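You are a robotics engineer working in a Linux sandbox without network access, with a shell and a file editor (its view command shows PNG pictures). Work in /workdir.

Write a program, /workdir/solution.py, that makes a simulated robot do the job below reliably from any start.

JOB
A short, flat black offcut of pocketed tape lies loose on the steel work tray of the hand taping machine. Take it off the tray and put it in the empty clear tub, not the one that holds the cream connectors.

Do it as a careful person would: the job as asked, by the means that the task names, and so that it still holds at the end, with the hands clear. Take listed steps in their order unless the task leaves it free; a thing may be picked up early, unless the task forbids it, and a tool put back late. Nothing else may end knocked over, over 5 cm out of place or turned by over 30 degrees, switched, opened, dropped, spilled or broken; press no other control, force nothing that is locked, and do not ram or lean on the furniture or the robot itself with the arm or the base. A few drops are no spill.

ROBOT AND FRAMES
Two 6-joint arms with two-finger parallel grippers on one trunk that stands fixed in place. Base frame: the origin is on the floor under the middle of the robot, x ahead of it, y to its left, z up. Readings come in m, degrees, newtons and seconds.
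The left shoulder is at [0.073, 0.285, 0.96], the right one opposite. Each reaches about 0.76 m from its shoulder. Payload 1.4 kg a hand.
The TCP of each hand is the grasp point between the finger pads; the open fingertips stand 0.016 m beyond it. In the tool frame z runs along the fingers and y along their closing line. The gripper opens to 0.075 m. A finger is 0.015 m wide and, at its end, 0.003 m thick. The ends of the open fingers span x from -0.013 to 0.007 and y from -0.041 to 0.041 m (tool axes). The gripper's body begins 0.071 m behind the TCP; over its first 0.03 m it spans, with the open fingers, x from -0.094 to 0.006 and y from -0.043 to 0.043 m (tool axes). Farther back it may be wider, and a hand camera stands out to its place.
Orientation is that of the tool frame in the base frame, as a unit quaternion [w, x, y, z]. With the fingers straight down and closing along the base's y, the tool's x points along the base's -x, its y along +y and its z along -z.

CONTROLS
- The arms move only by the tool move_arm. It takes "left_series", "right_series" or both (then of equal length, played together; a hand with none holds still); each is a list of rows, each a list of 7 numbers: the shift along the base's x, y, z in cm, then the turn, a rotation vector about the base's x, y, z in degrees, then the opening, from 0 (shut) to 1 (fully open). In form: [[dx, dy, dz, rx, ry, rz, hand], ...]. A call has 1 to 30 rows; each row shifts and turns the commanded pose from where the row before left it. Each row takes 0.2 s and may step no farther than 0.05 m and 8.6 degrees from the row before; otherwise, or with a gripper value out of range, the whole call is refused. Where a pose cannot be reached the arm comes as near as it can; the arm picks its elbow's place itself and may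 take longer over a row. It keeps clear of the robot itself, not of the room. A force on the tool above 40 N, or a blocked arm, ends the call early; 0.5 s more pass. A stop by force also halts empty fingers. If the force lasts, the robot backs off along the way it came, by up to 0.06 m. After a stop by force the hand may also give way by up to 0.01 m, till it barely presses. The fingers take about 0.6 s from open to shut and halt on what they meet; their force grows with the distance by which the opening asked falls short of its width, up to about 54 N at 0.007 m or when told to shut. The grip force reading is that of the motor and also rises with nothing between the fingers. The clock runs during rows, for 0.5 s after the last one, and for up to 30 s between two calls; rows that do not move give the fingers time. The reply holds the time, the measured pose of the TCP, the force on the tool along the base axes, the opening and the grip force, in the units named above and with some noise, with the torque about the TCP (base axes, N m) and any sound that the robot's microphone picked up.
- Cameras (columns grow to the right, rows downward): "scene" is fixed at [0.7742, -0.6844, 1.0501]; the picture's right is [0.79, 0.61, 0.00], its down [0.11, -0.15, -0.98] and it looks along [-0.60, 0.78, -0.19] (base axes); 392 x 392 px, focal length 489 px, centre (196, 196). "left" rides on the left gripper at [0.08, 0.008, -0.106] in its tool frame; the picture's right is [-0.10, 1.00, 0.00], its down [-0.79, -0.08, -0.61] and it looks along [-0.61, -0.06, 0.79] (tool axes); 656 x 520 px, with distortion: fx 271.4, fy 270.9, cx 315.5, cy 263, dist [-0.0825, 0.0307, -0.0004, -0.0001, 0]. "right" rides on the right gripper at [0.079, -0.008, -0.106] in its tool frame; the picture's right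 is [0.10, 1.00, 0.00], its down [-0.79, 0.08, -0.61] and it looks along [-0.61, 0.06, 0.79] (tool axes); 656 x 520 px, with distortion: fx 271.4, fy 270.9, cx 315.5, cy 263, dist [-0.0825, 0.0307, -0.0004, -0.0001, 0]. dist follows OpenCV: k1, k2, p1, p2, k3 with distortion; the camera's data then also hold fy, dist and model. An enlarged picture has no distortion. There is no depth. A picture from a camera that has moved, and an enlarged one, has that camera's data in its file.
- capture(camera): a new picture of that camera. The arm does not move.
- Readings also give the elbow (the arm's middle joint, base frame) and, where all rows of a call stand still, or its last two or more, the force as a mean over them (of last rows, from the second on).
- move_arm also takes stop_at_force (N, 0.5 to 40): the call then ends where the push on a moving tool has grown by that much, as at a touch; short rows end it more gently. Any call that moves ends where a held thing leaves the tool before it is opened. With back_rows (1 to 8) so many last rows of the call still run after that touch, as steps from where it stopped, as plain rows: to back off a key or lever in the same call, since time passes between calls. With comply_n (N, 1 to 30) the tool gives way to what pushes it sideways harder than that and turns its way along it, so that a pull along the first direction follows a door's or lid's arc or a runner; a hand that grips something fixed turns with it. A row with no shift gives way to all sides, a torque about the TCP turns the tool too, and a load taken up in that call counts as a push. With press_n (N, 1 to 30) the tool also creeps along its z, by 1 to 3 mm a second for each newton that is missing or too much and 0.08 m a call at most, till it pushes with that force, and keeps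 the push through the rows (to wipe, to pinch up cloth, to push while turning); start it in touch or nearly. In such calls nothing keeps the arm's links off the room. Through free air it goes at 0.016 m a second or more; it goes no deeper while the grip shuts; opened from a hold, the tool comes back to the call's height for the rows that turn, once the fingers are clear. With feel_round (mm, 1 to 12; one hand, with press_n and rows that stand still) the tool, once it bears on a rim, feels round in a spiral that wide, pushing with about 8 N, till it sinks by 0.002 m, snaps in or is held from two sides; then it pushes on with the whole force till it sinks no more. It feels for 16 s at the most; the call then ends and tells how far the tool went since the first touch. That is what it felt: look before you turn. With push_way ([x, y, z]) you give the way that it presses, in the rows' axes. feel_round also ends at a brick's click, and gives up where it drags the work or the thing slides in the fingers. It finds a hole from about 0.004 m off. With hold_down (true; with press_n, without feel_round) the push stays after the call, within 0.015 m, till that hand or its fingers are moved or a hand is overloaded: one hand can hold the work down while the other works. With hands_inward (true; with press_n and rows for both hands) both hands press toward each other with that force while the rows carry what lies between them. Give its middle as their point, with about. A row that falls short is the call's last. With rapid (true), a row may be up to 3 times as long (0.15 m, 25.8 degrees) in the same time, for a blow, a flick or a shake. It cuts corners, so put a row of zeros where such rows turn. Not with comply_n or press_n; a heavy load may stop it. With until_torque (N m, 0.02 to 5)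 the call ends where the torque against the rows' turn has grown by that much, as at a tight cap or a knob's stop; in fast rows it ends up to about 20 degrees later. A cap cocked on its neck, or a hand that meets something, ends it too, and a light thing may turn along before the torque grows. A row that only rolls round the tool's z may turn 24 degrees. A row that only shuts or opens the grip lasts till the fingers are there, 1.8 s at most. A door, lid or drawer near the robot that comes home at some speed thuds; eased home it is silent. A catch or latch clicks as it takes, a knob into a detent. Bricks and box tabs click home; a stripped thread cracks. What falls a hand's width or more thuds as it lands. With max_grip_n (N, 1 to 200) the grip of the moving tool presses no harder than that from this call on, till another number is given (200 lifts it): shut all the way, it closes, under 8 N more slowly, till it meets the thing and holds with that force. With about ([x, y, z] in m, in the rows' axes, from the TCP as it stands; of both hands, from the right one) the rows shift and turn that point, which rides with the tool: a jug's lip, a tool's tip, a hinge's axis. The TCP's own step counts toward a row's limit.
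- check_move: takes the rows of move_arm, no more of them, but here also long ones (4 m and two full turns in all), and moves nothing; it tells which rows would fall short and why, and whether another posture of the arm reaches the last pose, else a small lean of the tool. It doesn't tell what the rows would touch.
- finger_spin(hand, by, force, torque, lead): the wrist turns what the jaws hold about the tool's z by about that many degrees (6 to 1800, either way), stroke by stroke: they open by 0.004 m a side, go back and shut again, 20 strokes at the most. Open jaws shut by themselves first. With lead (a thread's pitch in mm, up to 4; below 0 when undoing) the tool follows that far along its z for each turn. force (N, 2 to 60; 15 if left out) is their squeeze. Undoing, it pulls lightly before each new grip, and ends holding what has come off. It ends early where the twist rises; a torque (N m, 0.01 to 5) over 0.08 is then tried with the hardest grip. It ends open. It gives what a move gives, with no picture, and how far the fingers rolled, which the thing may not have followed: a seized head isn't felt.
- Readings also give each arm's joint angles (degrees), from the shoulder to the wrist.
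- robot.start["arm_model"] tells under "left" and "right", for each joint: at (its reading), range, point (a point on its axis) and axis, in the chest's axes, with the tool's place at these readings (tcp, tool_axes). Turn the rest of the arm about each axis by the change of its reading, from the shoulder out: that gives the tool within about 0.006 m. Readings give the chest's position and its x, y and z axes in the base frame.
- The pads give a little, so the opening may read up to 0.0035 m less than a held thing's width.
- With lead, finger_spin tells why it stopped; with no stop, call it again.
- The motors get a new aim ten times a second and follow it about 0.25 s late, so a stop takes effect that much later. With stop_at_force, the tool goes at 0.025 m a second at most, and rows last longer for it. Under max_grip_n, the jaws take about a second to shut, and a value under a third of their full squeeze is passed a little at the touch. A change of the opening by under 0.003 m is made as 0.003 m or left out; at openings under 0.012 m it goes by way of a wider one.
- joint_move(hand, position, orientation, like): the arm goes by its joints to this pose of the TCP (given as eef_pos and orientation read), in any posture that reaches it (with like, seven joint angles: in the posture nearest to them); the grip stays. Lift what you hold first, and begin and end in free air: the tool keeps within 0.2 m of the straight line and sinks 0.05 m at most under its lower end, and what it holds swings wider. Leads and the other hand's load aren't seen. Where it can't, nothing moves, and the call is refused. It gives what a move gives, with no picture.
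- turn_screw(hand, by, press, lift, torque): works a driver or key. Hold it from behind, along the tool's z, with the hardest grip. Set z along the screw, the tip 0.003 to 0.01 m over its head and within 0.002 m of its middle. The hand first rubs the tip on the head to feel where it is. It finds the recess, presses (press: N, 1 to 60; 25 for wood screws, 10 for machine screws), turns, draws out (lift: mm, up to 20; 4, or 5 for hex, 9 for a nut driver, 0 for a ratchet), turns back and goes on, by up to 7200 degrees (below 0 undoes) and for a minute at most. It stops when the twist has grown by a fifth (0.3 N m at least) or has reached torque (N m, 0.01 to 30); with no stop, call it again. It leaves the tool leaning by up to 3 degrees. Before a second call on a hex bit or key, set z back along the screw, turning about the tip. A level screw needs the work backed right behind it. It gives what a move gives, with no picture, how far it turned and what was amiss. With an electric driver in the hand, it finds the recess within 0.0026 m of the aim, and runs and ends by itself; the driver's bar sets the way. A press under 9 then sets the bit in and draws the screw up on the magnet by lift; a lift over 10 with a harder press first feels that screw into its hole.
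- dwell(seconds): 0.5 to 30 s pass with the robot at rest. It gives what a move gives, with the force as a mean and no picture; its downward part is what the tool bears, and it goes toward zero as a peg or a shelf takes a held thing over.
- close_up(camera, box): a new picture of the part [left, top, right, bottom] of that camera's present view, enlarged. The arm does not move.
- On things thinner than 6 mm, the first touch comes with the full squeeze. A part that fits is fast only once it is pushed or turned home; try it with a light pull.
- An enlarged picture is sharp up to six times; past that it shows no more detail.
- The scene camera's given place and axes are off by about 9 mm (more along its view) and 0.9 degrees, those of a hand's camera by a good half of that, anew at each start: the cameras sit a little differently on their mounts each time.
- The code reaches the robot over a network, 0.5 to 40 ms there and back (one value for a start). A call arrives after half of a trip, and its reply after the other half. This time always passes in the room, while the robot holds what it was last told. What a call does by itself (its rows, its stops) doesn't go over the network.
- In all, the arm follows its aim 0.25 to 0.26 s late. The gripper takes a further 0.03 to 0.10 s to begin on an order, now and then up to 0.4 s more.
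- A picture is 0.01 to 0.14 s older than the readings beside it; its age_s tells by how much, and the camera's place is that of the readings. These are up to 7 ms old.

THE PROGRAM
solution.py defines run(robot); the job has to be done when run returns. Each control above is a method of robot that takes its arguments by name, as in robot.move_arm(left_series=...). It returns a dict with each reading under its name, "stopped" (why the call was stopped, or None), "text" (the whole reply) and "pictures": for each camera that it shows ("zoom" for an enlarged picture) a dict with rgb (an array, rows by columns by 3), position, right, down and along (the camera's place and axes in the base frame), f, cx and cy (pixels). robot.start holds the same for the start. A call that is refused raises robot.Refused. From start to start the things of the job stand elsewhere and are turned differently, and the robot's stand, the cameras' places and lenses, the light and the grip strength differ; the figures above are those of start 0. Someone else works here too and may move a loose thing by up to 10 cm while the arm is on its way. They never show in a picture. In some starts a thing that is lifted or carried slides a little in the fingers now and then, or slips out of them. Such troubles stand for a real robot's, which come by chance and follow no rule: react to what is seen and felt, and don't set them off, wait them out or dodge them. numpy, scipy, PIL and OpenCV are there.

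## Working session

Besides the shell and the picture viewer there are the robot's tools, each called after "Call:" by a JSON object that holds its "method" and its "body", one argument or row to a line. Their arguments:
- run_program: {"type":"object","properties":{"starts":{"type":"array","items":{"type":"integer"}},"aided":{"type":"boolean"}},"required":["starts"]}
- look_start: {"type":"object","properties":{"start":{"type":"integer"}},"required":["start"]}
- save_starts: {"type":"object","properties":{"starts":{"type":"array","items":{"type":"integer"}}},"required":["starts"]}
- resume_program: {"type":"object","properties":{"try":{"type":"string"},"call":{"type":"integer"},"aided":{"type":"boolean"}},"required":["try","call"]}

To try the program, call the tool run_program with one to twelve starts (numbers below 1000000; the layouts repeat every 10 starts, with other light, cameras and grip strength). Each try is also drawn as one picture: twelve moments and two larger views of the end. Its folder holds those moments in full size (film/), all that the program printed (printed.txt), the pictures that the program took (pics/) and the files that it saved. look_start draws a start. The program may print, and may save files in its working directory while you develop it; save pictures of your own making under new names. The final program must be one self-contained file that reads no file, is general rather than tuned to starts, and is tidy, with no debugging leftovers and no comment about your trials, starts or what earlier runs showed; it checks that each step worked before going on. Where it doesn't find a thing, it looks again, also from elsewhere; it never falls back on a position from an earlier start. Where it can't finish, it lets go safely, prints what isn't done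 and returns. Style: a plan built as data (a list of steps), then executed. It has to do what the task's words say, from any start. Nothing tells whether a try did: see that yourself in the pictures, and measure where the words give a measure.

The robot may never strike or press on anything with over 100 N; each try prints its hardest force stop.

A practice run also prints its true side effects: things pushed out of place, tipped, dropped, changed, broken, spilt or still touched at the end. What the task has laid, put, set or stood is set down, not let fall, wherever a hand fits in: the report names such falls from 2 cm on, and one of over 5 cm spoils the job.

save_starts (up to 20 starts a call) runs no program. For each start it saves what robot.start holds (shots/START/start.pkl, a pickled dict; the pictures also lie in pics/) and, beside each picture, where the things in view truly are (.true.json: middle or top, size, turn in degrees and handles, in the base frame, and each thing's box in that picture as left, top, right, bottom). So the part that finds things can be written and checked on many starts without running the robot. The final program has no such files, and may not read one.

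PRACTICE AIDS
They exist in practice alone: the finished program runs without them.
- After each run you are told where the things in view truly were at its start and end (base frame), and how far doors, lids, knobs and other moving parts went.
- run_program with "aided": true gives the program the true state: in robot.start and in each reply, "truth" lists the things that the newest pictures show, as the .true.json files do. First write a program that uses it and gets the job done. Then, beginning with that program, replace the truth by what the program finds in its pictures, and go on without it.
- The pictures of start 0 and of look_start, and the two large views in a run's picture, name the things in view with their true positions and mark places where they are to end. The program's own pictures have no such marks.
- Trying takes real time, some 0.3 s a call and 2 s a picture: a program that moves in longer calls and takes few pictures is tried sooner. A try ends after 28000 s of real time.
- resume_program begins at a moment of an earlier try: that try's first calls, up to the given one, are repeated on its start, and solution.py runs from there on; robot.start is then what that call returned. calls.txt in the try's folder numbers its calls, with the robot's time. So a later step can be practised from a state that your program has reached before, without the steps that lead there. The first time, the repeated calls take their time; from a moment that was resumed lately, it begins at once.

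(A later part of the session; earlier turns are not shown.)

```bash
cd /workdir && cat build.sh && wc -l src/*.py dev/wrap.py && cat dev/wrap.py && ls runs | tail -5
```

```text
#!/bin/sh
cd /workdir
python3 - "$1" <<'P'
import glob,sys,ast
parts=[open(f).read().strip('\n') for f in sorted(glob.glob('src/*.py'))]
if sys.argv[1]=='dev': parts.append(open('dev/wrap.py').read().strip('\n'))
s='\n\n\n'.join(parts)+'\n'; ast.parse(s); open('solution.py','w').write(s)
P
wc -l solution.py
  182 src/a_base.py
  378 src/b_vision.py
  176 src/c_arm.py
  129 src/d_plan.py
  468 src/e_steps.py
  114 dev/wrap.py
 1447 total


# ---- practice wrapper
import pickle as _pk, time as _tm
np.set_printoptions(precision=1, suppress=True, linewidth=220)
_run = run
EXTRA=False
_S = dict(sb=[], mv=[], log=[], th={}, job=None, step='')
def _ypr(T): return Rotation.from_matrix(T[:3,:3]).as_euler('ZYX',degrees=True)
def _err(T,name,dz=0):
    t=_S['th'].get(name)
    if T is None: return 'None'
    y=_ypr(T)
    if t is None: return str(np.r_[T[:3,3]*1000,y])
    y[0]=(y[0]-t['yaw']+90)%180-90
    return 'err'+str(np.r_[(T[:3,3]+[0,0,dz]-t['centre'])*1000,y])+' true tilt %s'%t.get('tilt')
class _Proxy:
    def __init__(s,r): s.r=r; s.start=r.start; s.Refused=r.Refused; s.last=r.start
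    def _note(s,r):
        for t in r.get('truth') or []: _S['th'][t['name']]=t
    def move_arm(s,**k):
        r=s.r.move_arm(**k); _S['mv'].append((k,{a:b for a,b in r.items() if a!='pictures'},_S['step'])); s.last=r; s._note(r)
        side='right' if 'right_series' in k else 'left'; rows=np.array(k[side+'_series'])
        print('      mv',side[0],len(rows),'t=%.1f'%r['t'],'cmd',rows[:,:3].sum(0)*10,rows[:,3:6].sum(0),'pos',np.array(r[side+'_eef_pos'])*1000,'F',r[side+'_force'],'w %.1f'%(r[side+'_width']*1000),r[side+'_finger_force'],r['stopped'] or '', 'SOUND '+r['text'] if any(w in r['text'] for w in('thud','sound','heard')) else '')
        return r
    def _pic(s,r,k):
        s._note(r); j=_S['job']; h=j.hand if k['camera']==j.hand.side else j.spare_hand
        _S['log'].append(dict(pic=list(r['pictures'].values())[0],cam=k['camera'],box=k.get('box'),tag=_S['step'],truth=r.get('truth'),read={a:b for a,b in s.last.items() if a not in('pictures','text')},
            tool=h.pose,camera=h.pose@h.camera,opening=h.opening,tape=j.tape,hold=j.hold,held=j.held,tub=j.room and j.room.tub,button=j.room and j.room.button))
        print('    pic',len(_S['log'])-1,k.get('box'))
        return r
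    def capture(s,**k): return s._pic(s.r.capture(**k),k)
    def close_up(s,**k): return s._pic(s.r.close_up(**k),k)
def _trace(name,after):
    f=globals()[name]
    def g(*a,**k):
        t=_tm.process_time(); r=f(*a,**k); print('    ',name,after(r,*a),'(%.1fs)'%(_tm.process_time()-t)); return r
    globals()[name]=g
_TUB='near hand taper reject tub'
_trace('find_tape',lambda r,*a: r and (_err(r.pose,'tape sample'),'%.2f %.2f'%(r.score,r.seen)))
_trace('find_tub',lambda r,v,sh,*a: (_err(r.pose,_TUB if sh is EMPTY_TUB else 'connector feed tub',sh.height/2),'%.2f %.2f'%(r.score,r.seen)))
_trace('best_hold',lambda r,*a:(r[:3,3]*1000,_ypr(r)))
_trace('choose_placing',lambda r,j:(j.placing[0],round(j.placing[1]/DEG),'yaw',round(_ypr(j.pose_at(ABOVE))[0]%360-180),'hold',j.hold[:3,3]*1000,_ypr(j.hold),'CLEAR',j.room.clearance([j.pose_at(INSIDE),j.pose_at(SEATED)],j.hand.skin(RELEASE_OPENING))*1000))
_trace('see_tape_again',lambda r,j:('tip in tape',carry(inverse(j.tape),carry(j.hand.pose,TIP))*1000,'cam',j.hand.camera_shift*1000,round(j.hand.camera_score,2)))
def _rel(tub,tape):
    c=carry(inverse(tub)@tape,TAPE_CORNERS); lo,hi=(c[4:],c[:4]) if c[4:,2].mean()<c[:4,2].mean() else (c[:4],c[4:])
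    return 'low wall %.1f z %.1f | high wall %.1f z %.1f..%.1f | ypr %s'%(wall_distance(EMPTY_TUB,lo).max()*1000,lo[:,2].min()*1000,wall_distance(EMPTY_TUB,hi).max()*1000,hi[:,2].min()*1000,hi[:,2].max()*1000,_ypr(inverse(tub)@tape))
_trace('look_into_tub',lambda r,j,*a:(_rel(j.room.tub,j.carried),'tip',carry(j.hold,TIP)*1000,_ypr(j.hold)))
_trace('seen_in_tub',lambda r,j,*a:r)
_trace('sighting_poses',lambda r,j,*a:(len(r),carry(inverse(j.room.tub@tape_in_tub(*j.placing,ABOVE)),(r[0]@inverse(j.hold))[:3,3])*1000,_ypr(r[0]@inverse(j.hold))))
if EXTRA:
    _lower=lower
    def lower(job):
        _S['step']='extra wide'; job.hand.look()
        _S['step']='extra above'
        travel(job,job.pose_at(ABOVE)); look_into_tub(job)
        _S['step']='lower'
        _lower(job)
    _see=see_tape_again
    def see_tape_again(job):
        if job.hand.pose[2,3]>job.tape[2,3]+.062: job.hand.look()
        _see(job)
    PLAN=[s._replace(action=lower) if s.action is _lower else s for s in PLAN]
_trace('lies_in',lambda r,j,tape:(r,_rel(j.room.tub,tape)))
_trace('best_drag',lambda r,*a:(r[0][:3,3]*1000,_ypr(r[0]),r[1]*1000))
HEM=0
if HEM:
    _bd=best_drag; _ch=choose_hold
    def _toward(hand,room,tape):
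        c=lambda s:room.clearance([shifted(tape,s)],TAPE_POINTS+(0,0,.055))[0]
        s=np.zeros(3)
        while c(s)>HEM/1000: s[0]+=.001
        skin,rated=hand.skin(0),[]
        for end,roll in itertools.product((0,np.pi),np.arange(-24,25,8)*DEG):
            press=frame(yaw_pitch_roll(end,0,roll)@TOOL_DOWN,(0,0,TAPE_HALF[2]))@frame(position=-TIP)
            rated.append((ease(hand,room,[shifted(tape@press,k) for k in ((0,0,HOVER),0,s)],skin)-.5*abs(roll),press))
        print('HEM',s*1000); return max(rated,key=lambda p:p[0])[1],s
    def choose_hold(job):
        global best_drag
        if not _S.get('hemmed'):
            _S['hemmed']=1; best_drag=_toward; raise Setback('hem in')
        best_drag=_bd; print('GAP',job.room.clearance([job.tape],TAPE_POINTS+(0,0,.055))*1000); _ch(job)
    PLAN=[s._replace(action=choose_hold) if s.action is _ch else s for s in PLAN]
_reach=Hand.reach
def _r(h,goal,*a,**k):
    try: return _reach(h,goal,*a,**k)
    finally:
        if _S['step'][:4] in('seat','lowe'):
            j=_S['job']; print('   MISS',j.room.tub[:3,:3].T@(h.pose-goal)[:3,3]*np.r_[j.placing[0],1]*1000,'Fz',h.upward_force)
Hand.reach=_r
EARLY=0
if EARLY:
    _seat=seat
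    def seat(job):
        if _S.get('early'): return _seat(job)
        _S['early']=1
        job.hand.reach(job.room.tub@tape_in_tub(*job.placing,Stage(.02,.014),19*DEG)@job.hold,.003,tries=2)
    PLAN=[s._replace(action=seat) if s.action is _seat else s for s in PLAN]
_J=Job
def Job(robot):
    j=_J.__new__(_J); _S['job']=j; j.__init__(robot); print('level',turn_vector(j.hand.level)/DEG); return j
def _named(st):
    def act(job):
        _S['step']=st.name; print('==',st.name)
        try: return st.action(job)
        except Exception as e: _S['sb'].append(str(e)[:50]); raise
    return st._replace(action=act)
PLAN=[_named(s) for s in PLAN]
def run(robot):
    p=_Proxy(robot); p._note(robot.start)
    try:
        with open('log.txt','w') as f, contextlib.redirect_stdout(f): _run(p)
    finally:
        _pk.dump(_S['log'],open('log.pkl','wb')); _pk.dump(_S['mv'],open('mv.pkl','wb')); print('SETBACKS',_S['sb'],_S['job'].done)
021_start60
021_start61
021_start70
021_start80
021_start90
```

```bash
cd /workdir && cat src/a_base.py src/b_vision.py
```

```text
"""Take the tape offcut off the steel tray and put it in the empty clear tub.

The offcut is as long as the tub and the tub narrows downward, so the offcut
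goes in sloping: one end is set on the floor in a corner, and the other end is
laid against the opposite corner, below the rim.

Poses are 4 x 4 matrices in the base frame. Lengths are in metres.
"""
import contextlib
import copy
import itertools
from collections import namedtuple

import cv2
import numpy as np
from scipy import ndimage
from scipy.optimize import least_squares
from scipy.spatial.transform import Rotation

DEG = np.pi / 180

# The offcut: x along it, z out of the face that shows the pockets.
TAPE_HALF = np.array([0.080, 0.012, 0.003])
POCKET_HALF = (0.0041, 0.0055)
POCKET_XS = (np.arange(10) - 4.5) * 0.016

# The tubs: origin in the middle of the foot, x along the long side; rim and foot are outer half sizes.
TubShape = namedtuple("TubShape", "rim foot height")
EMPTY_TUB = TubShape(np.array([0.080, 0.055]), np.array([0.074, 0.049]), 0.060)
CONNECTOR_TUB = TubShape(np.array([0.100, 0.0675]), np.array([0.0955, 0.063]), 0.045)
TUB_WALL = 0.003
TUB_FLOOR = 0.004
RIM_ROUNDING = 0.0115
FOOT_ROUNDING = 0.008
TUB_CORNERS = np.array([(1, 1), (-1, 1), (-1, -1), (1, -1)])

# The offcut slides into the tub along a straight line that ends just beyond a corner, so that
# its low end bears on both walls when its high end passes the rim.
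SLANT = 27.5 * DEG    # to the tub's long side
SLOPE = 16 * DEG
Stage = namedtuple("Stage", "gap height")    # of the low end, to the corner and over the floor
ABOVE = Stage(0.008, 0.075)
INSIDE = Stage(0.002, 0.040)
SEATING = [Stage(-0.002, 0.028), Stage(-0.0045, 0.017), Stage(-0.0055, 0.005), Stage(-0.0055, -0.005)]
SEATED = Stage(-0.001, -0.005)
RESTING = Stage(-0.004, -0.002)
MOST_SEATINGS = 3     # each one nudges the tub

# The machine, as (lower corner, upper corner), from the top of its green button.
BUTTON_HEIGHT = 0.722
BUTTON_RADIUS = 0.013
TRAY = np.array([[0.140, -0.157, -0.006], [0.400, 0.440, 0.014]])
TRAY_HALF = np.ptp(TRAY, axis=0)[:2] / 2
MACHINE_PARTS = np.array([
    [[0.400, -0.160, 0.0], [0.404, 0.370, 0.135]],      # back wall of the tray
    [[0.240, -0.160, 0.0], [0.404, -0.156, 0.135]],     # side wall of the tray
    [[0.040, -0.160, 0.0], [0.120, 0.800, 0.040]],      # tape track
    [[0.120, 0.150, 0.0], [0.142, 0.195, 0.045]],       # sensor beside the track
    [[0.150, -0.800, -0.2], [0.280, -0.225, 0.200]],    # carrier reel
])

# Places to look from: the tool's position from the button, and its yaw in degrees.
LOOKOUTS = [((0.19, 0.00, 0.23), 0), ((0.19, 0.15, 0.23), 0), ((0.24, -0.03, 0.21), -70),
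            ((0.22, 0.12, 0.21), 60), ((0.12, -0.05, 0.25), 0), ((0.24, 0.10, 0.21), -60)]
PARKING = (0.22, 0.25, 1.0)
MOST_SETBACKS = 14

GRIP_FORCE = 20
TOUCH_FORCE = 3
BLOCKING_FORCE = 9
DRAG_FORCE = 1
DRAG_LENGTH = 0.04
HOVER = 0.07
HAND_ROOM = 0.014
JOINT_ROOM = 10 * DEG
TIP = np.array([0.0005, 0.0, 0.016])
FULL_OPENING = 0.075
PICK_OPENING = 0.044
RELEASE_OPENING = 0.034
TOOL_DOWN = np.diag([1.0, -1.0, -1.0])
JOINT_LAG = np.array([0.15, 0.55, 0.28, 0.12, 0.28, 0.12]) * DEG    # how far friction keeps each joint behind


class Setback(Exception):
    """A step did not work."""


# ---------------------------------------------------------------- geometry

def turn(vector):
    return cv2.Rodrigues(np.asarray(vector, float))[0]


def turn_vector(rotation):
    return Rotation.from_matrix(rotation).as_rotvec()


def yaw_pitch_roll(yaw, pitch=0.0, roll=0.0):
    return turn([0, 0, yaw]) @ turn([0, pitch, 0]) @ turn([roll, 0, 0])


def frame(rotation=np.eye(3), position=(0, 0, 0)):
    pose = np.eye(4)
    pose[:3, :3], pose[:3, 3] = rotation, position
    return pose


def inverse(pose):
    return frame(pose[:3, :3].T, -pose[:3, :3].T @ pose[:3, 3])


def carry(pose, points):
    return np.asarray(points, float) @ pose[:3, :3].T + pose[:3, 3]


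def shifted(pose, shift):
    return frame(pose[:3, :3], pose[:3, 3] + shift)


def turned(pose, rotation):
    """The pose turned about its own origin; the rotation is in base axes."""
    return frame(rotation @ pose[:3, :3], pose[:3, 3])


def between(start, end, share):
    twist = turn_vector(end[:3, :3] @ start[:3, :3].T)
    return shifted(turned(start, turn(share * twist)), share * (end - start)[:3, 3])


def apart(a, b):
    """Distance and angle between two poses."""
    return np.linalg.norm((a - b)[:3, 3]), np.linalg.norm(turn_vector(a[:3, :3] @ b[:3, :3].T))


def unit(vectors):
    return vectors / np.linalg.norm(vectors, axis=-1, keepdims=True)


def box_points(low, high, step):
    axes = [np.linspace(a, b, int(np.ceil(abs(b - a) / step)) + 1) for a, b in zip(low, high)]
    return np.array(list(itertools.product(*axes)))


def box_distance(points, middle, half):
    """Signed distance from a box, in two or three dimensions."""
    over = np.abs(points - middle) - half
    return np.linalg.norm(np.maximum(over, 0), axis=-1) + np.minimum(over.max(-1), 0)


def like(pose, other):
    """The pose of a thing with two equal ends, with its x pointing as the other's does."""
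    return pose if pose[:3, 0] @ other[:3, 0] >= 0 else pose @ frame(turn([0, 0, np.pi]))


TAPE_CORNERS = box_points(-TAPE_HALF, TAPE_HALF, 1.0)
TAPE_POINTS = box_points(-TAPE_HALF, TAPE_HALF, 0.008)


def gripper_parts(opening):
    """Convex pieces that make up the gripper, as their corners in the tool frame."""
    sections = [(0.016, -0.005, 0.003), (-0.009, -0.030, 0.008), (-0.034, -0.058, 0.018),
                (-0.045, -0.094, 0.024), (-0.061, -0.094, 0.024)]    # z, heel's x, thickness
    parts = []
    for side in (-1, 1):
        rings = [[(x, side * (opening / 2 + y), z) for x in (heel, 0.007) for y in (0, thick)]
                 for z, heel, thick in sections]
        parts += [np.array(a + b) for a, b in zip(rings, rings[1:])]
    parts.append(box_points((-0.094, -0.043, -0.055), (0.007, 0.043, -0.101), 1.0))
    parts.append(box_points((-0.095, -0.030, -0.101), (-0.014, 0.030, -0.170), 1.0))
    return parts


def gripper_points(opening, camera):
    """Points on the gripper's skin, in the tool frame; camera is its camera's place."""
    points = [box_points(camera - (0.018, 0.015, 0.025), camera + (0.022, 0.015, 0.012), 0.012)]
    for part in gripper_parts(opening):
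        for i, j in itertools.combinations(range(8), 2):
            if i ^ j in (1, 2, 4):
                count = int(np.linalg.norm(part[i] - part[j]) / 0.004) + 2
                points.append(np.linspace(part[i], part[j], count))
    return np.vstack(points)


# ---------------------------------------------------------------- pictures

def camera_pose(picture):
    axes = np.array([picture["right"], picture["down"], picture["along"]], float).T
    return frame(Rotation.from_matrix(axes).as_matrix(), picture["position"])


class View:
    """A hand camera's picture, with the best known poses of the camera and the tool."""

    def __init__(self, picture, camera, tool, opening):
        self.rgb = np.asarray(picture["rgb"], np.uint8)
        self.grey = cv2.cvtColor(self.rgb, cv2.COLOR_RGB2GRAY).astype(np.float32)
        self.lens = np.array([[picture["f"], 0, picture["cx"] - 0.5],
                              [0, picture.get("fy", picture["f"]), picture["cy"] - 0.5],
                              [0, 0, 1]])
        self.dist = np.array(picture.get("dist", np.zeros(5)), float)
        self.tool, self.opening = tool, opening
        self.place(camera)

    def place(self, camera):
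        self.camera, self.hidden = camera, np.zeros(self.grey.shape, np.uint8)
        for part in gripper_parts(self.opening):
            self.hide(carry(self.tool, part), 0.001)

    def project(self, points):
        local = carry(inverse(self.camera), points)
        flat = np.clip(local[..., :2] / np.maximum(local[..., 2:], 1e-3), -3, 3)
        r2 = (flat ** 2).sum(-1, keepdims=True)
        flat = flat * (1 + r2 * (self.dist[0] + r2 * self.dist[1]))
        return flat * self.lens[[0, 1], [0, 1]] + self.lens[:2, 2]

    def rays(self, pixels):
        flat = cv2.undistortPoints(np.asarray(pixels, float).reshape(-1, 1, 2), self.lens, self.dist)
        return unit(np.c_[flat[:, 0], np.ones(len(flat))] @ self.camera[:3, :3].T)

    def hide(self, corners, margin):
        """Leave out what lies behind a convex thing."""
        grown = (corners[:, None] + box_points([-margin] * 3, [margin] * 3, 1.0)).reshape(-1, 3)
        cv2.fillConvexPoly(self.hidden, cv2.convexHull(self.project(grown).astype(np.int32)), 1)

    def sample(self, points, image=None):
        """The picture's values at a 2-D array of points, and which of them can be seen."""
        pixels = self.project(points).astype(np.float32)
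        values = cv2.remap(self.grey if image is None else image, pixels, None, cv2.INTER_LINEAR,
                           borderMode=cv2.BORDER_REPLICATE)
        return values, cv2.remap(self.hidden, pixels, None, cv2.INTER_NEAREST, borderValue=1) == 0

    def smoothed(self, pose, size):
        """The grey picture without the detail that is finer than size at the pose."""
        pixels = size * self.lens[0, 0] / np.linalg.norm((pose - self.camera)[:3, 3])
        return cv2.GaussianBlur(self.grey, (0, 0), max(pixels, 0.3))


def plane_grid(plane, half, step):
    x, y = np.meshgrid(*[np.arange(-h, h + step / 2, step) for h in half], indexing="ij")
    return carry(plane, np.stack([x, y, 0 * x], -1))


def levelling_turn(view, limit):
    """The turn that lines the picture's straight edges up with the room's three axes."""
    ends = cv2.createLineSegmentDetector().detect(view.grey.astype(np.uint8))[0].reshape(-1, 2, 2)
    length = np.linalg.norm(ends[:, 0] - ends[:, 1], axis=1)
    column, row = ends.mean(1).astype(int).T
    near_gripper = cv2.dilate(view.hidden, np.ones((25, 25), np.uint8))
    keep = (length > 14) & (near_gripper[row, column] == 0)
    normals = unit(np.cross(view.rays(ends[keep, 0]), view.rays(ends[keep, 1])))
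    weight = np.minimum(length[keep], 120) / 50

    def misses(vector):
        return np.abs(normals @ turn(vector).T).min(1)

    def support(vector):
        return weight @ np.exp(-(misses(vector) / DEG) ** 2) * (1 - 0.1 * (vector @ vector) / limit ** 2)

    best = max(box_points([-limit] * 3, [limit] * 3, DEG), key=support)
    for scale in (DEG, DEG / 2):
        best = least_squares(lambda v: misses(v) * np.sqrt(weight), best, loss="arctan", f_scale=scale).x
    return turn(best)


# An edge of a model. Seen from the model's +z, its left side is the brighter (shade 1) or the darker
# one (-1), or it is just a fine line (0); no other line runs beside it on its left (bare 1) or right (-1).
Edge = namedtuple("Edge", "start end shade weight bare", defaults=[0])
Fit = namedtuple("Fit", "pose score seen")


def edge_answers(view, image, edges, pose, span):
    """Sideways offsets up to span; how strongly each edge shows at each, from 0 to 1; which edges
    are in sight; and how far a small shift and turn of the pose moves each of them sideways."""
    step, margin = 0.00025, 18
    count = round(span / step) + margin
    offsets = np.arange(-count, count + 1) * step
    start, end = carry(pose, [e.start for e in edges]), carry(pose, [e.end for e in edges])
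    middle = (start + end) / 2
    left = unit(np.cross(view.camera[:3, 3] - middle, end - start))
    points = np.linspace(start, end, 12, axis=1)[:, :, None] + offsets[:, None] * left[:, None, None]
    values, seen = view.sample(points.reshape(-1, len(offsets), 3), image)
    profile = np.log(values + 25).reshape(points.shape[:3]).mean(1)
    profile -= profile[:, count:count + 1]
    seen = ndimage.minimum_filter1d(seen.reshape(points.shape[:3]).all(1), 9, axis=1)
    pixel = np.linalg.norm(middle - view.camera[:3, 3], axis=1).mean() / view.lens[0, 0]
    blur = max(0.0005, 0.6 * pixel) / step
    slope, bend = (ndimage.gaussian_filter1d(profile, blur, order=n, mode="nearest") * blur ** n for n in (1, 2))
    shade, bare = np.array([(e.shade, e.bare) for e in edges]).T[..., None]
    strength = np.where(shade == 0, np.hypot(slope, 1.5 * bend) / 0.022, np.maximum(slope * shade, 0) / 0.08)
    answers = seen * strength / (1 + strength)
    cells = np.arange(margin, len(offsets) - margin)
    beside = np.take_along_axis(ndimage.maximum_filter1d(answers, 11, axis=1), cells + 13 * bare, 1)
    answers = np.maximum(answers[:, cells] - 0.7 * abs(bare) * beside, 0)
    return offsets[cells], answers, seen[:, count], np.c_[left, np.cross(middle - pose[:3, 3], left)]


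def fit_edges(view, edges, guess, shift_spread, turn_spread, reaches):
    """Move a model from the guessed pose till its edges lie on the picture's edges."""
    pose, image = guess, view.smoothed(guess, 0.0002)
    weight = np.array([e.weight for e in edges], float)
    trust = np.eye(6) / shift_spread ** 2
    trust[3:, 3:] = guess[:3, :3] / np.square(turn_spread) @ guess[:3, :3].T
    for reach in reaches:
        offsets, answers, seen, moves = edge_answers(view, image, edges, pose, 3 * reach + 0.002)
        so_far = np.r_[(pose - guess)[:3, 3], turn_vector(pose[:3, :3] @ guess[:3, :3].T)]
        step = np.zeros(6)
        for _ in range(8):
            near = np.exp(-0.5 * ((offsets - (moves @ step)[:, None]) / reach) ** 2)
            pull = answers ** 3 * near
            target = (pull @ offsets) / (pull.sum(1) + 1e-12)
            sure = weight * seen * (answers * near).max(1) / reach ** 2
            step = np.linalg.solve((moves.T * sure) @ moves + trust, moves.T @ (sure * target) - trust @ so_far)
        pose = shifted(turned(pose, turn(step[3:])), step[:3])
    offsets, answers, seen, _ = edge_answers(view, image, edges, pose, 0.004)
    standing_out = answers[:, np.abs(offsets) < 0.0006].max(1) - np.percentile(answers, 25, axis=1)
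    weight_seen = weight * seen
    return Fit(pose, weight_seen @ standing_out / max(weight_seen.sum(), 1e-9), weight_seen.sum() / weight.sum())


def likeliest(fits, expected, advantage=0.03):
    """The fit with the most evidence; one at the expected place has an advantage."""
    return max(fits, key=lambda fit: fit.score * fit.seen ** 0.4
               - advantage * min(apart(fit.pose, expected)[0] / 0.02, 1))


def line_edges(start, end, shade, weight, piece):
    stops = np.linspace(start, end, int(np.linalg.norm(end - start) / piece) + 2)
    return [Edge(a, b, shade, weight) for a, b in zip(stops, stops[1:])]


def rectangle_edges(middle, half, shade, weight, piece=1.0, round_corner=0.0):
    """The edges of a level rectangle, with its inside on their left."""
    corners = [np.add(middle, (a * half[0], b * half[1], 0)) for a, b in ((1, 1), (-1, 1), (-1, -1), (1, -1))]
    edges = []
    for a, b in zip(corners, corners[1:] + corners[:1]):
        trim = unit(b - a) * round_corner
        edges += line_edges(a + trim, b - trim, shade, weight, piece)
    return edges


# ---------------------------------------------------------------- finding things

def find_button(view):
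    """The top of the machine's round green button, or None."""
    red, green, blue = np.moveaxis(cv2.GaussianBlur(view.rgb, (0, 0), 1).astype(float), -1, 0)
    is_green = (green > 1.15 * red + 5) & (green > 1.05 * blue + 5) & (green > 70)
    eye = view.camera[:3, 3]
    found = []
    for outline in cv2.findContours(is_green.astype(np.uint8), cv2.RETR_LIST, cv2.CHAIN_APPROX_NONE)[0]:
        rays = view.rays(outline)
        if len(rays) < 30 or rays[:, 2].max() > -0.5:
            continue
        ring = eye + rays * (BUTTON_HEIGHT - eye[2]) / rays[:, 2:]
        middle = (ring.min(0) + ring.max(0)) / 2
        radii = np.linalg.norm(ring - middle, axis=1)
        around, _ = view.sample(middle + 2.2 * (ring - middle)[None])
        misfit = abs(radii.mean() / BUTTON_RADIUS - 1) + 2 * radii.std() / radii.mean()
        if misfit < 0.6 and np.median(around) > 120:
            found.append((misfit, middle))
    return min(found, key=lambda f: f[0])[1] if found else None


def fit_machine(view, button):
    """The button's place that best puts the tray's edges and walls on the picture's lines."""
    (front, side, _), (back, _, floor) = TRAY
    wall_front, (_, wall_end, top), ridge = MACHINE_PARTS[1, 0, 0], MACHINE_PARTS[0, 1], back + 0.002
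    middle = np.array([(front + back) / 2, 0, floor])
    outline = np.array([(front, 0.2, floor), (front, side, floor), (wall_front, side, floor),
                        (wall_front, side, top), (ridge, side, top), (ridge, wall_end, top),
                        (back, wall_end, floor), (back, side, floor), (wall_front, side, floor)]) - middle
    shades = (1, 1, 0, 0, 0, 0, 0, -1)    # the tray's floor is brighter than what borders it
    edges = [edge for a, b, shade in zip(outline, outline[1:], shades) for edge in line_edges(a, b, shade, 1, 0.03)]
    expected = frame(position=button + middle)
    fits = [fit_edges(view, edges, shifted(expected, shift), 0.008, DEG, (0.006, 0.004, 0.002, 0.001))
            for shift in box_points((-0.002, -0.035, 0), (0.015, 0.035, 0), 0.018)]
    fits = [fit for fit in fits if fit.score > 0.22 and fit.seen > 0.25
            and abs(fit.pose[2, 3] - BUTTON_HEIGHT - floor) < 0.016]
    return likeliest(fits, expected, 0.015).pose[:3, 3] - middle if fits else button


def finger_edges(opening):
    """The outline of the two fingertips as their camera sees it, in the tool frame."""
    edges = []
    for side in (-1, 1):
        outline = [(-0.025, 0.0, -0.004), (-0.015, 0.0, 0.006), (-0.005, 0.0, 0.016), (0.006, 0.0005, 0.016),
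                   (0.006, 0.0025, 0.016), (0.006, 0.003, 0.014), (0.006, 0.005, 0.004), (0.006, 0.007, -0.006)]
        points = [np.array([x, side * (opening / 2 + y), z]) for x, y, z in outline]
        edges += [Edge(points[i], points[i + 1], side, 4 if i == 3 else 1) for i in (0, 1, 3, 5, 6)]
    return edges


POCKET_EDGES = [edge for x in POCKET_XS for edge in rectangle_edges(
    (x, 0, TAPE_HALF[2]), POCKET_HALF, 1, 1.0, round_corner=0.001)]


def faces(edge, eye):
    """Whether the side under an outline's edge is turned toward the eye, and by how much."""
    return (eye - edge.start) @ unit(np.cross(edge.end - edge.start, (0, 0, 1)))


def tape_edges(eye):
    """The offcut's outline as seen from eye, and its pockets; its ends count most."""
    edges = []
    for edge in rectangle_edges((0, 0, TAPE_HALF[2]), TAPE_HALF, -1, 0.7, piece=0.017, round_corner=0.001):
        drop = np.array([0, 0, 2 * TAPE_HALF[2] * (faces(edge, eye) > 0)])
        is_end = edge.start[0] == edge.end[0]
        edges.append(Edge(edge.start - drop, edge.end - drop, edge.shade, 1.5 if is_end else edge.weight))
    return edges + POCKET_EDGES


def fit_tape(view, guess, reaches=(0.0015, 0.001, 0.0006, 0.0006)):
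    edges = tape_edges(carry(inverse(guess), view.camera[:3, 3]))
    return fit_edges(view, edges, guess, 0.01, np.array([1.5, 10, 10]) * DEG, reaches)


def pocket_rows(view, plane, half):
    """Rows of evenly spaced light spots near a plane, as (spot numbers, points), best first."""
    grid = plane_grid(plane, half, 0.001)
    grey, seen = view.sample(grid, view.smoothed(plane, 0.0005))
    shade = ndimage.gaussian_filter(np.log(grey + 25), 2.8)
    xx, yy = ndimage.correlate1d(shade, [1, -2, 1], 0), ndimage.correlate1d(shade, [1, -2, 1], 1)
    xy = np.gradient(np.gradient(shade, axis=0), axis=1)
    spot = -((xx + yy) / 2 + np.hypot((xx - yy) / 2, xy)) * 2.8 ** 2 * seen
    peaks = np.argwhere((spot == ndimage.maximum_filter(spot, 9)) & (spot > 0.015))
    strength, spots = spot[tuple(peaks.T)], grid[tuple(peaks.T)]
    gaps = np.linalg.norm(spots[:, None] - spots, axis=2)
    rows = []
    for first, second in np.argwhere((gaps > 0.011) & (gaps < 0.026)):
        row, stride, number = {0: first, 1: second}, spots[second] - spots[first], 1
        while number < len(POCKET_XS) - 1 and number - max(row) < 3:
            number += 1
            last = max(row)
            misses = np.linalg.norm(spots - spots[row[last]] - stride * (number - last), axis=1)
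            if misses.min() < 0.2 * np.linalg.norm(stride):
                row[number] = misses.argmin()
                stride = (stride + (spots[row[number]] - spots[row[last]]) / (number - last)) / 2
        if len(row) >= 4:
            rows.append(row)
    rows.sort(key=lambda row: -np.sqrt(strength[list(row.values())]).sum())
    taken, chosen = set(), []
    for row in rows:
        if len(taken & set(row.values())) < 2:
            taken |= set(row.values())
            chosen.append((np.array(list(row)), spots[list(row.values())]))
    return chosen[:4]


def pose_from_pockets(view, plane, xs, spots):
    """The offcut's pose that puts the pockets at xs on the lines of sight to the spots."""
    eye, normal = view.camera[:3, 3], plane[:3, 2]
    sights, along = unit(spots - eye), unit(spots[-1] - spots[0])
    flat = frame(np.c_[along, np.cross(normal, along), normal], spots.mean(0) - along * xs.mean())
    pockets = np.c_[xs, 0 * xs, 0 * xs + TAPE_HALF[2]]

    def pose(change):
        return flat @ frame(yaw_pitch_roll(change[3], change[4]), change[:3])

    def misses(change):
        off = np.cross(carry(pose(change), pockets) - eye, sights).ravel()
        return np.r_[off / 0.0007, change[2] / 0.03, change[4] / (15 * DEG)]

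    return pose(least_squares(misses, np.zeros(5), loss="soft_l1").x)


def find_tape(view, plane, half, advantage=0.03):
    """The offcut near a rectangle of a plane, whose middle is where it is most expected, or None."""
    fits = [fit_tape(view, plane), fit_tape(view, plane, (0.003, 0.002, 0.0012, 0.0008, 0.0006))]
    for numbers, spots in pocket_rows(view, plane, half):
        first = (len(POCKET_XS) - 1 - numbers.max()) // 2
        fits.append(fit_tape(view, pose_from_pockets(view, plane, POCKET_XS[first + numbers], spots)))
    fits = [fit for fit in fits if np.all(np.abs(carry(inverse(plane), fit.pose[:3, 3])) < (*half, 0.05))]
    if not fits:
        return None
    rough, pitch = likeliest(fits, plane, advantage).pose, POCKET_XS[1] - POCKET_XS[0]
    fits = [fit_tape(view, rough @ frame(position=(n * pitch, 0, 0))) for n in range(-3, 4)]
    best = likeliest(fits, plane, advantage)
    return best if best.score > 0.3 and best.seen > 0.35 else None


def cream_spots(view, plane, half):
    """Points of a plane at which the picture shows the connectors' cream and gold."""
    grid = plane_grid(plane, half, 0.002)
    rgb, seen = view.sample(grid, cv2.GaussianBlur(view.rgb, (0, 0), 1.5))
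    red, green, blue = np.moveaxis(np.log(rgb + 15.0), -1, 0)
    yellow = (red + green) / 2 - blue
    cream = seen & (yellow > np.median(yellow[seen]) + 0.2) & (red - green < 0.3) if seen.any() else seen
    return grid[ndimage.binary_opening(cream, np.ones((3, 3)))]


def rounded_ring(half, radius, height):
    """Points round a level rectangle with round corners."""
    angles = (2 * np.arange(4)[:, None] + np.arange(3)) * 45 * DEG
    ring = (TUB_CORNERS * (half - radius))[:, None] + radius * np.stack([np.cos(angles), np.sin(angles)], -1)
    return np.c_[ring.reshape(-1, 2), np.full(angles.size, height)]


def ring_edges(ring, bare):
    edges = [edge for a, b in zip(ring, np.roll(ring, -1, 0)) for edge in line_edges(a, b, 0, 1, 0.014)]
    return [e._replace(bare=bare, weight=max(np.linalg.norm(e.end - e.start) / 0.014, 0.5)) for e in edges]


def tub_edges(shape, eye):
    """The lines that a clear tub shows to a camera at eye: its outline, and the inside of its near rim."""
    shell = np.vstack([rounded_ring(shape.rim, RIM_ROUNDING, shape.height),
                       rounded_ring(shape.foot, FOOT_ROUNDING, 0)])
    flat = (shell - eye)[:, :2] / (eye[2] - shell[:, 2:])
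    outline = shell[cv2.convexHull(flat.astype(np.float32), returnPoints=False)[:, 0]]
    inside = ring_edges(rounded_ring(shape.rim - TUB_WALL, RIM_ROUNDING - TUB_WALL, shape.height), 1)
    return ring_edges(outline, -1) + [e for e in inside if faces(e, eye) > 0.004 + 0.09 * (eye[2] - shape.height)]


def tub_guesses(view, shape, ground, half, yaws):
    """Poses on a rectangle of the ground plane at which a tub's rim and foot meet lines."""
    step = 0.0015
    image = view.smoothed(ground, 0.0005)
    span = np.array(half) + 0.11
    layers = []
    for height, size, weight in ((shape.height, shape.rim - 0.0005, 1.0), (0.002, shape.foot - 0.002, 0.4)):
        grey, seen = view.sample(plane_grid(ground @ frame(position=(0, 0, height)), span, step / 2), image)
        shade = ndimage.gaussian_filter(np.log(grey + 25), 1.0)
        dx, dy = np.gradient(shade)
        moments = [ndimage.gaussian_filter(m, 1.5)[::2, ::2] for m in (dx * dx, dx * dy, dy * dy)]
        layers.append((moments, ndimage.minimum_filter(seen, 7)[::2, ::2], size, weight))
    centres = plane_grid(np.eye(4), span, step / 2)[::2, ::2]
    outside = np.any(np.abs(centres[..., :2]) > half, -1)
    guesses = []
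    for yaw in yaws:
        total = 0
        for (xx, xy, yy), seen, size, weight in layers:
            for axis in (0, 1):
                c, s = np.cos(yaw + axis * np.pi / 2), np.sin(yaw + axis * np.pi / 2)
                across, along = c * c * xx + 2 * c * s * xy + s * s * yy, s * s * xx - 2 * c * s * xy + c * c * yy
                strength = np.sqrt(np.maximum(across - 2 * along, 0)) / 0.006
                line = np.where(seen, strength / (1 + strength), 0.2).astype(np.float32)
                run = np.linspace(-1, 1, 24) * (size[1 - axis] - 0.011)
                for side in (-1, 1):
                    cells = np.rint((side * size[axis] * np.array([c, s]) + np.outer(run, [-s, c])) / step)
                    mean = sum(np.roll(line, -cell, (0, 1)) for cell in cells.astype(int)) / len(run)
                    total = total + weight * np.log(mean + 0.15)
        total[outside] = -np.inf
        for _ in range(2):
            cell = np.unravel_index(total.argmax(), total.shape)
            guesses.append((total[cell], ground @ frame(turn([0, 0, yaw]), centres[cell])))
            total[np.linalg.norm(centres - centres[cell], axis=-1) < 0.02] = -np.inf
    chosen = []
    for _, pose in sorted(guesses, key=lambda guess: -guess[0]):
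        if all(np.any(np.array(apart(like(pose, other), other)) > (0.008, 5 * DEG)) for other in chosen):
            chosen.append(pose)
    return chosen


def fit_tub(view, shape, guess, reaches=(0.005, 0.003, 0.002, 0.0012, 0.0008)):
    edges = tub_edges(shape, carry(inverse(guess), view.camera[:3, 3]))
    return fit_edges(view, edges, guess, 0.006, np.array([1.4, 1.4, 3]) * DEG, reaches)


def find_tub(view, shape, ground, half, yaws):
    """The best fit of a tub on a rectangle of the ground plane, whose middle is where it is most expected."""
    guesses = [ground] + tub_guesses(view, shape, ground, half, yaws)[:8]
    return likeliest([fit_tub(view, shape, guess) for guess in guesses], ground)
```

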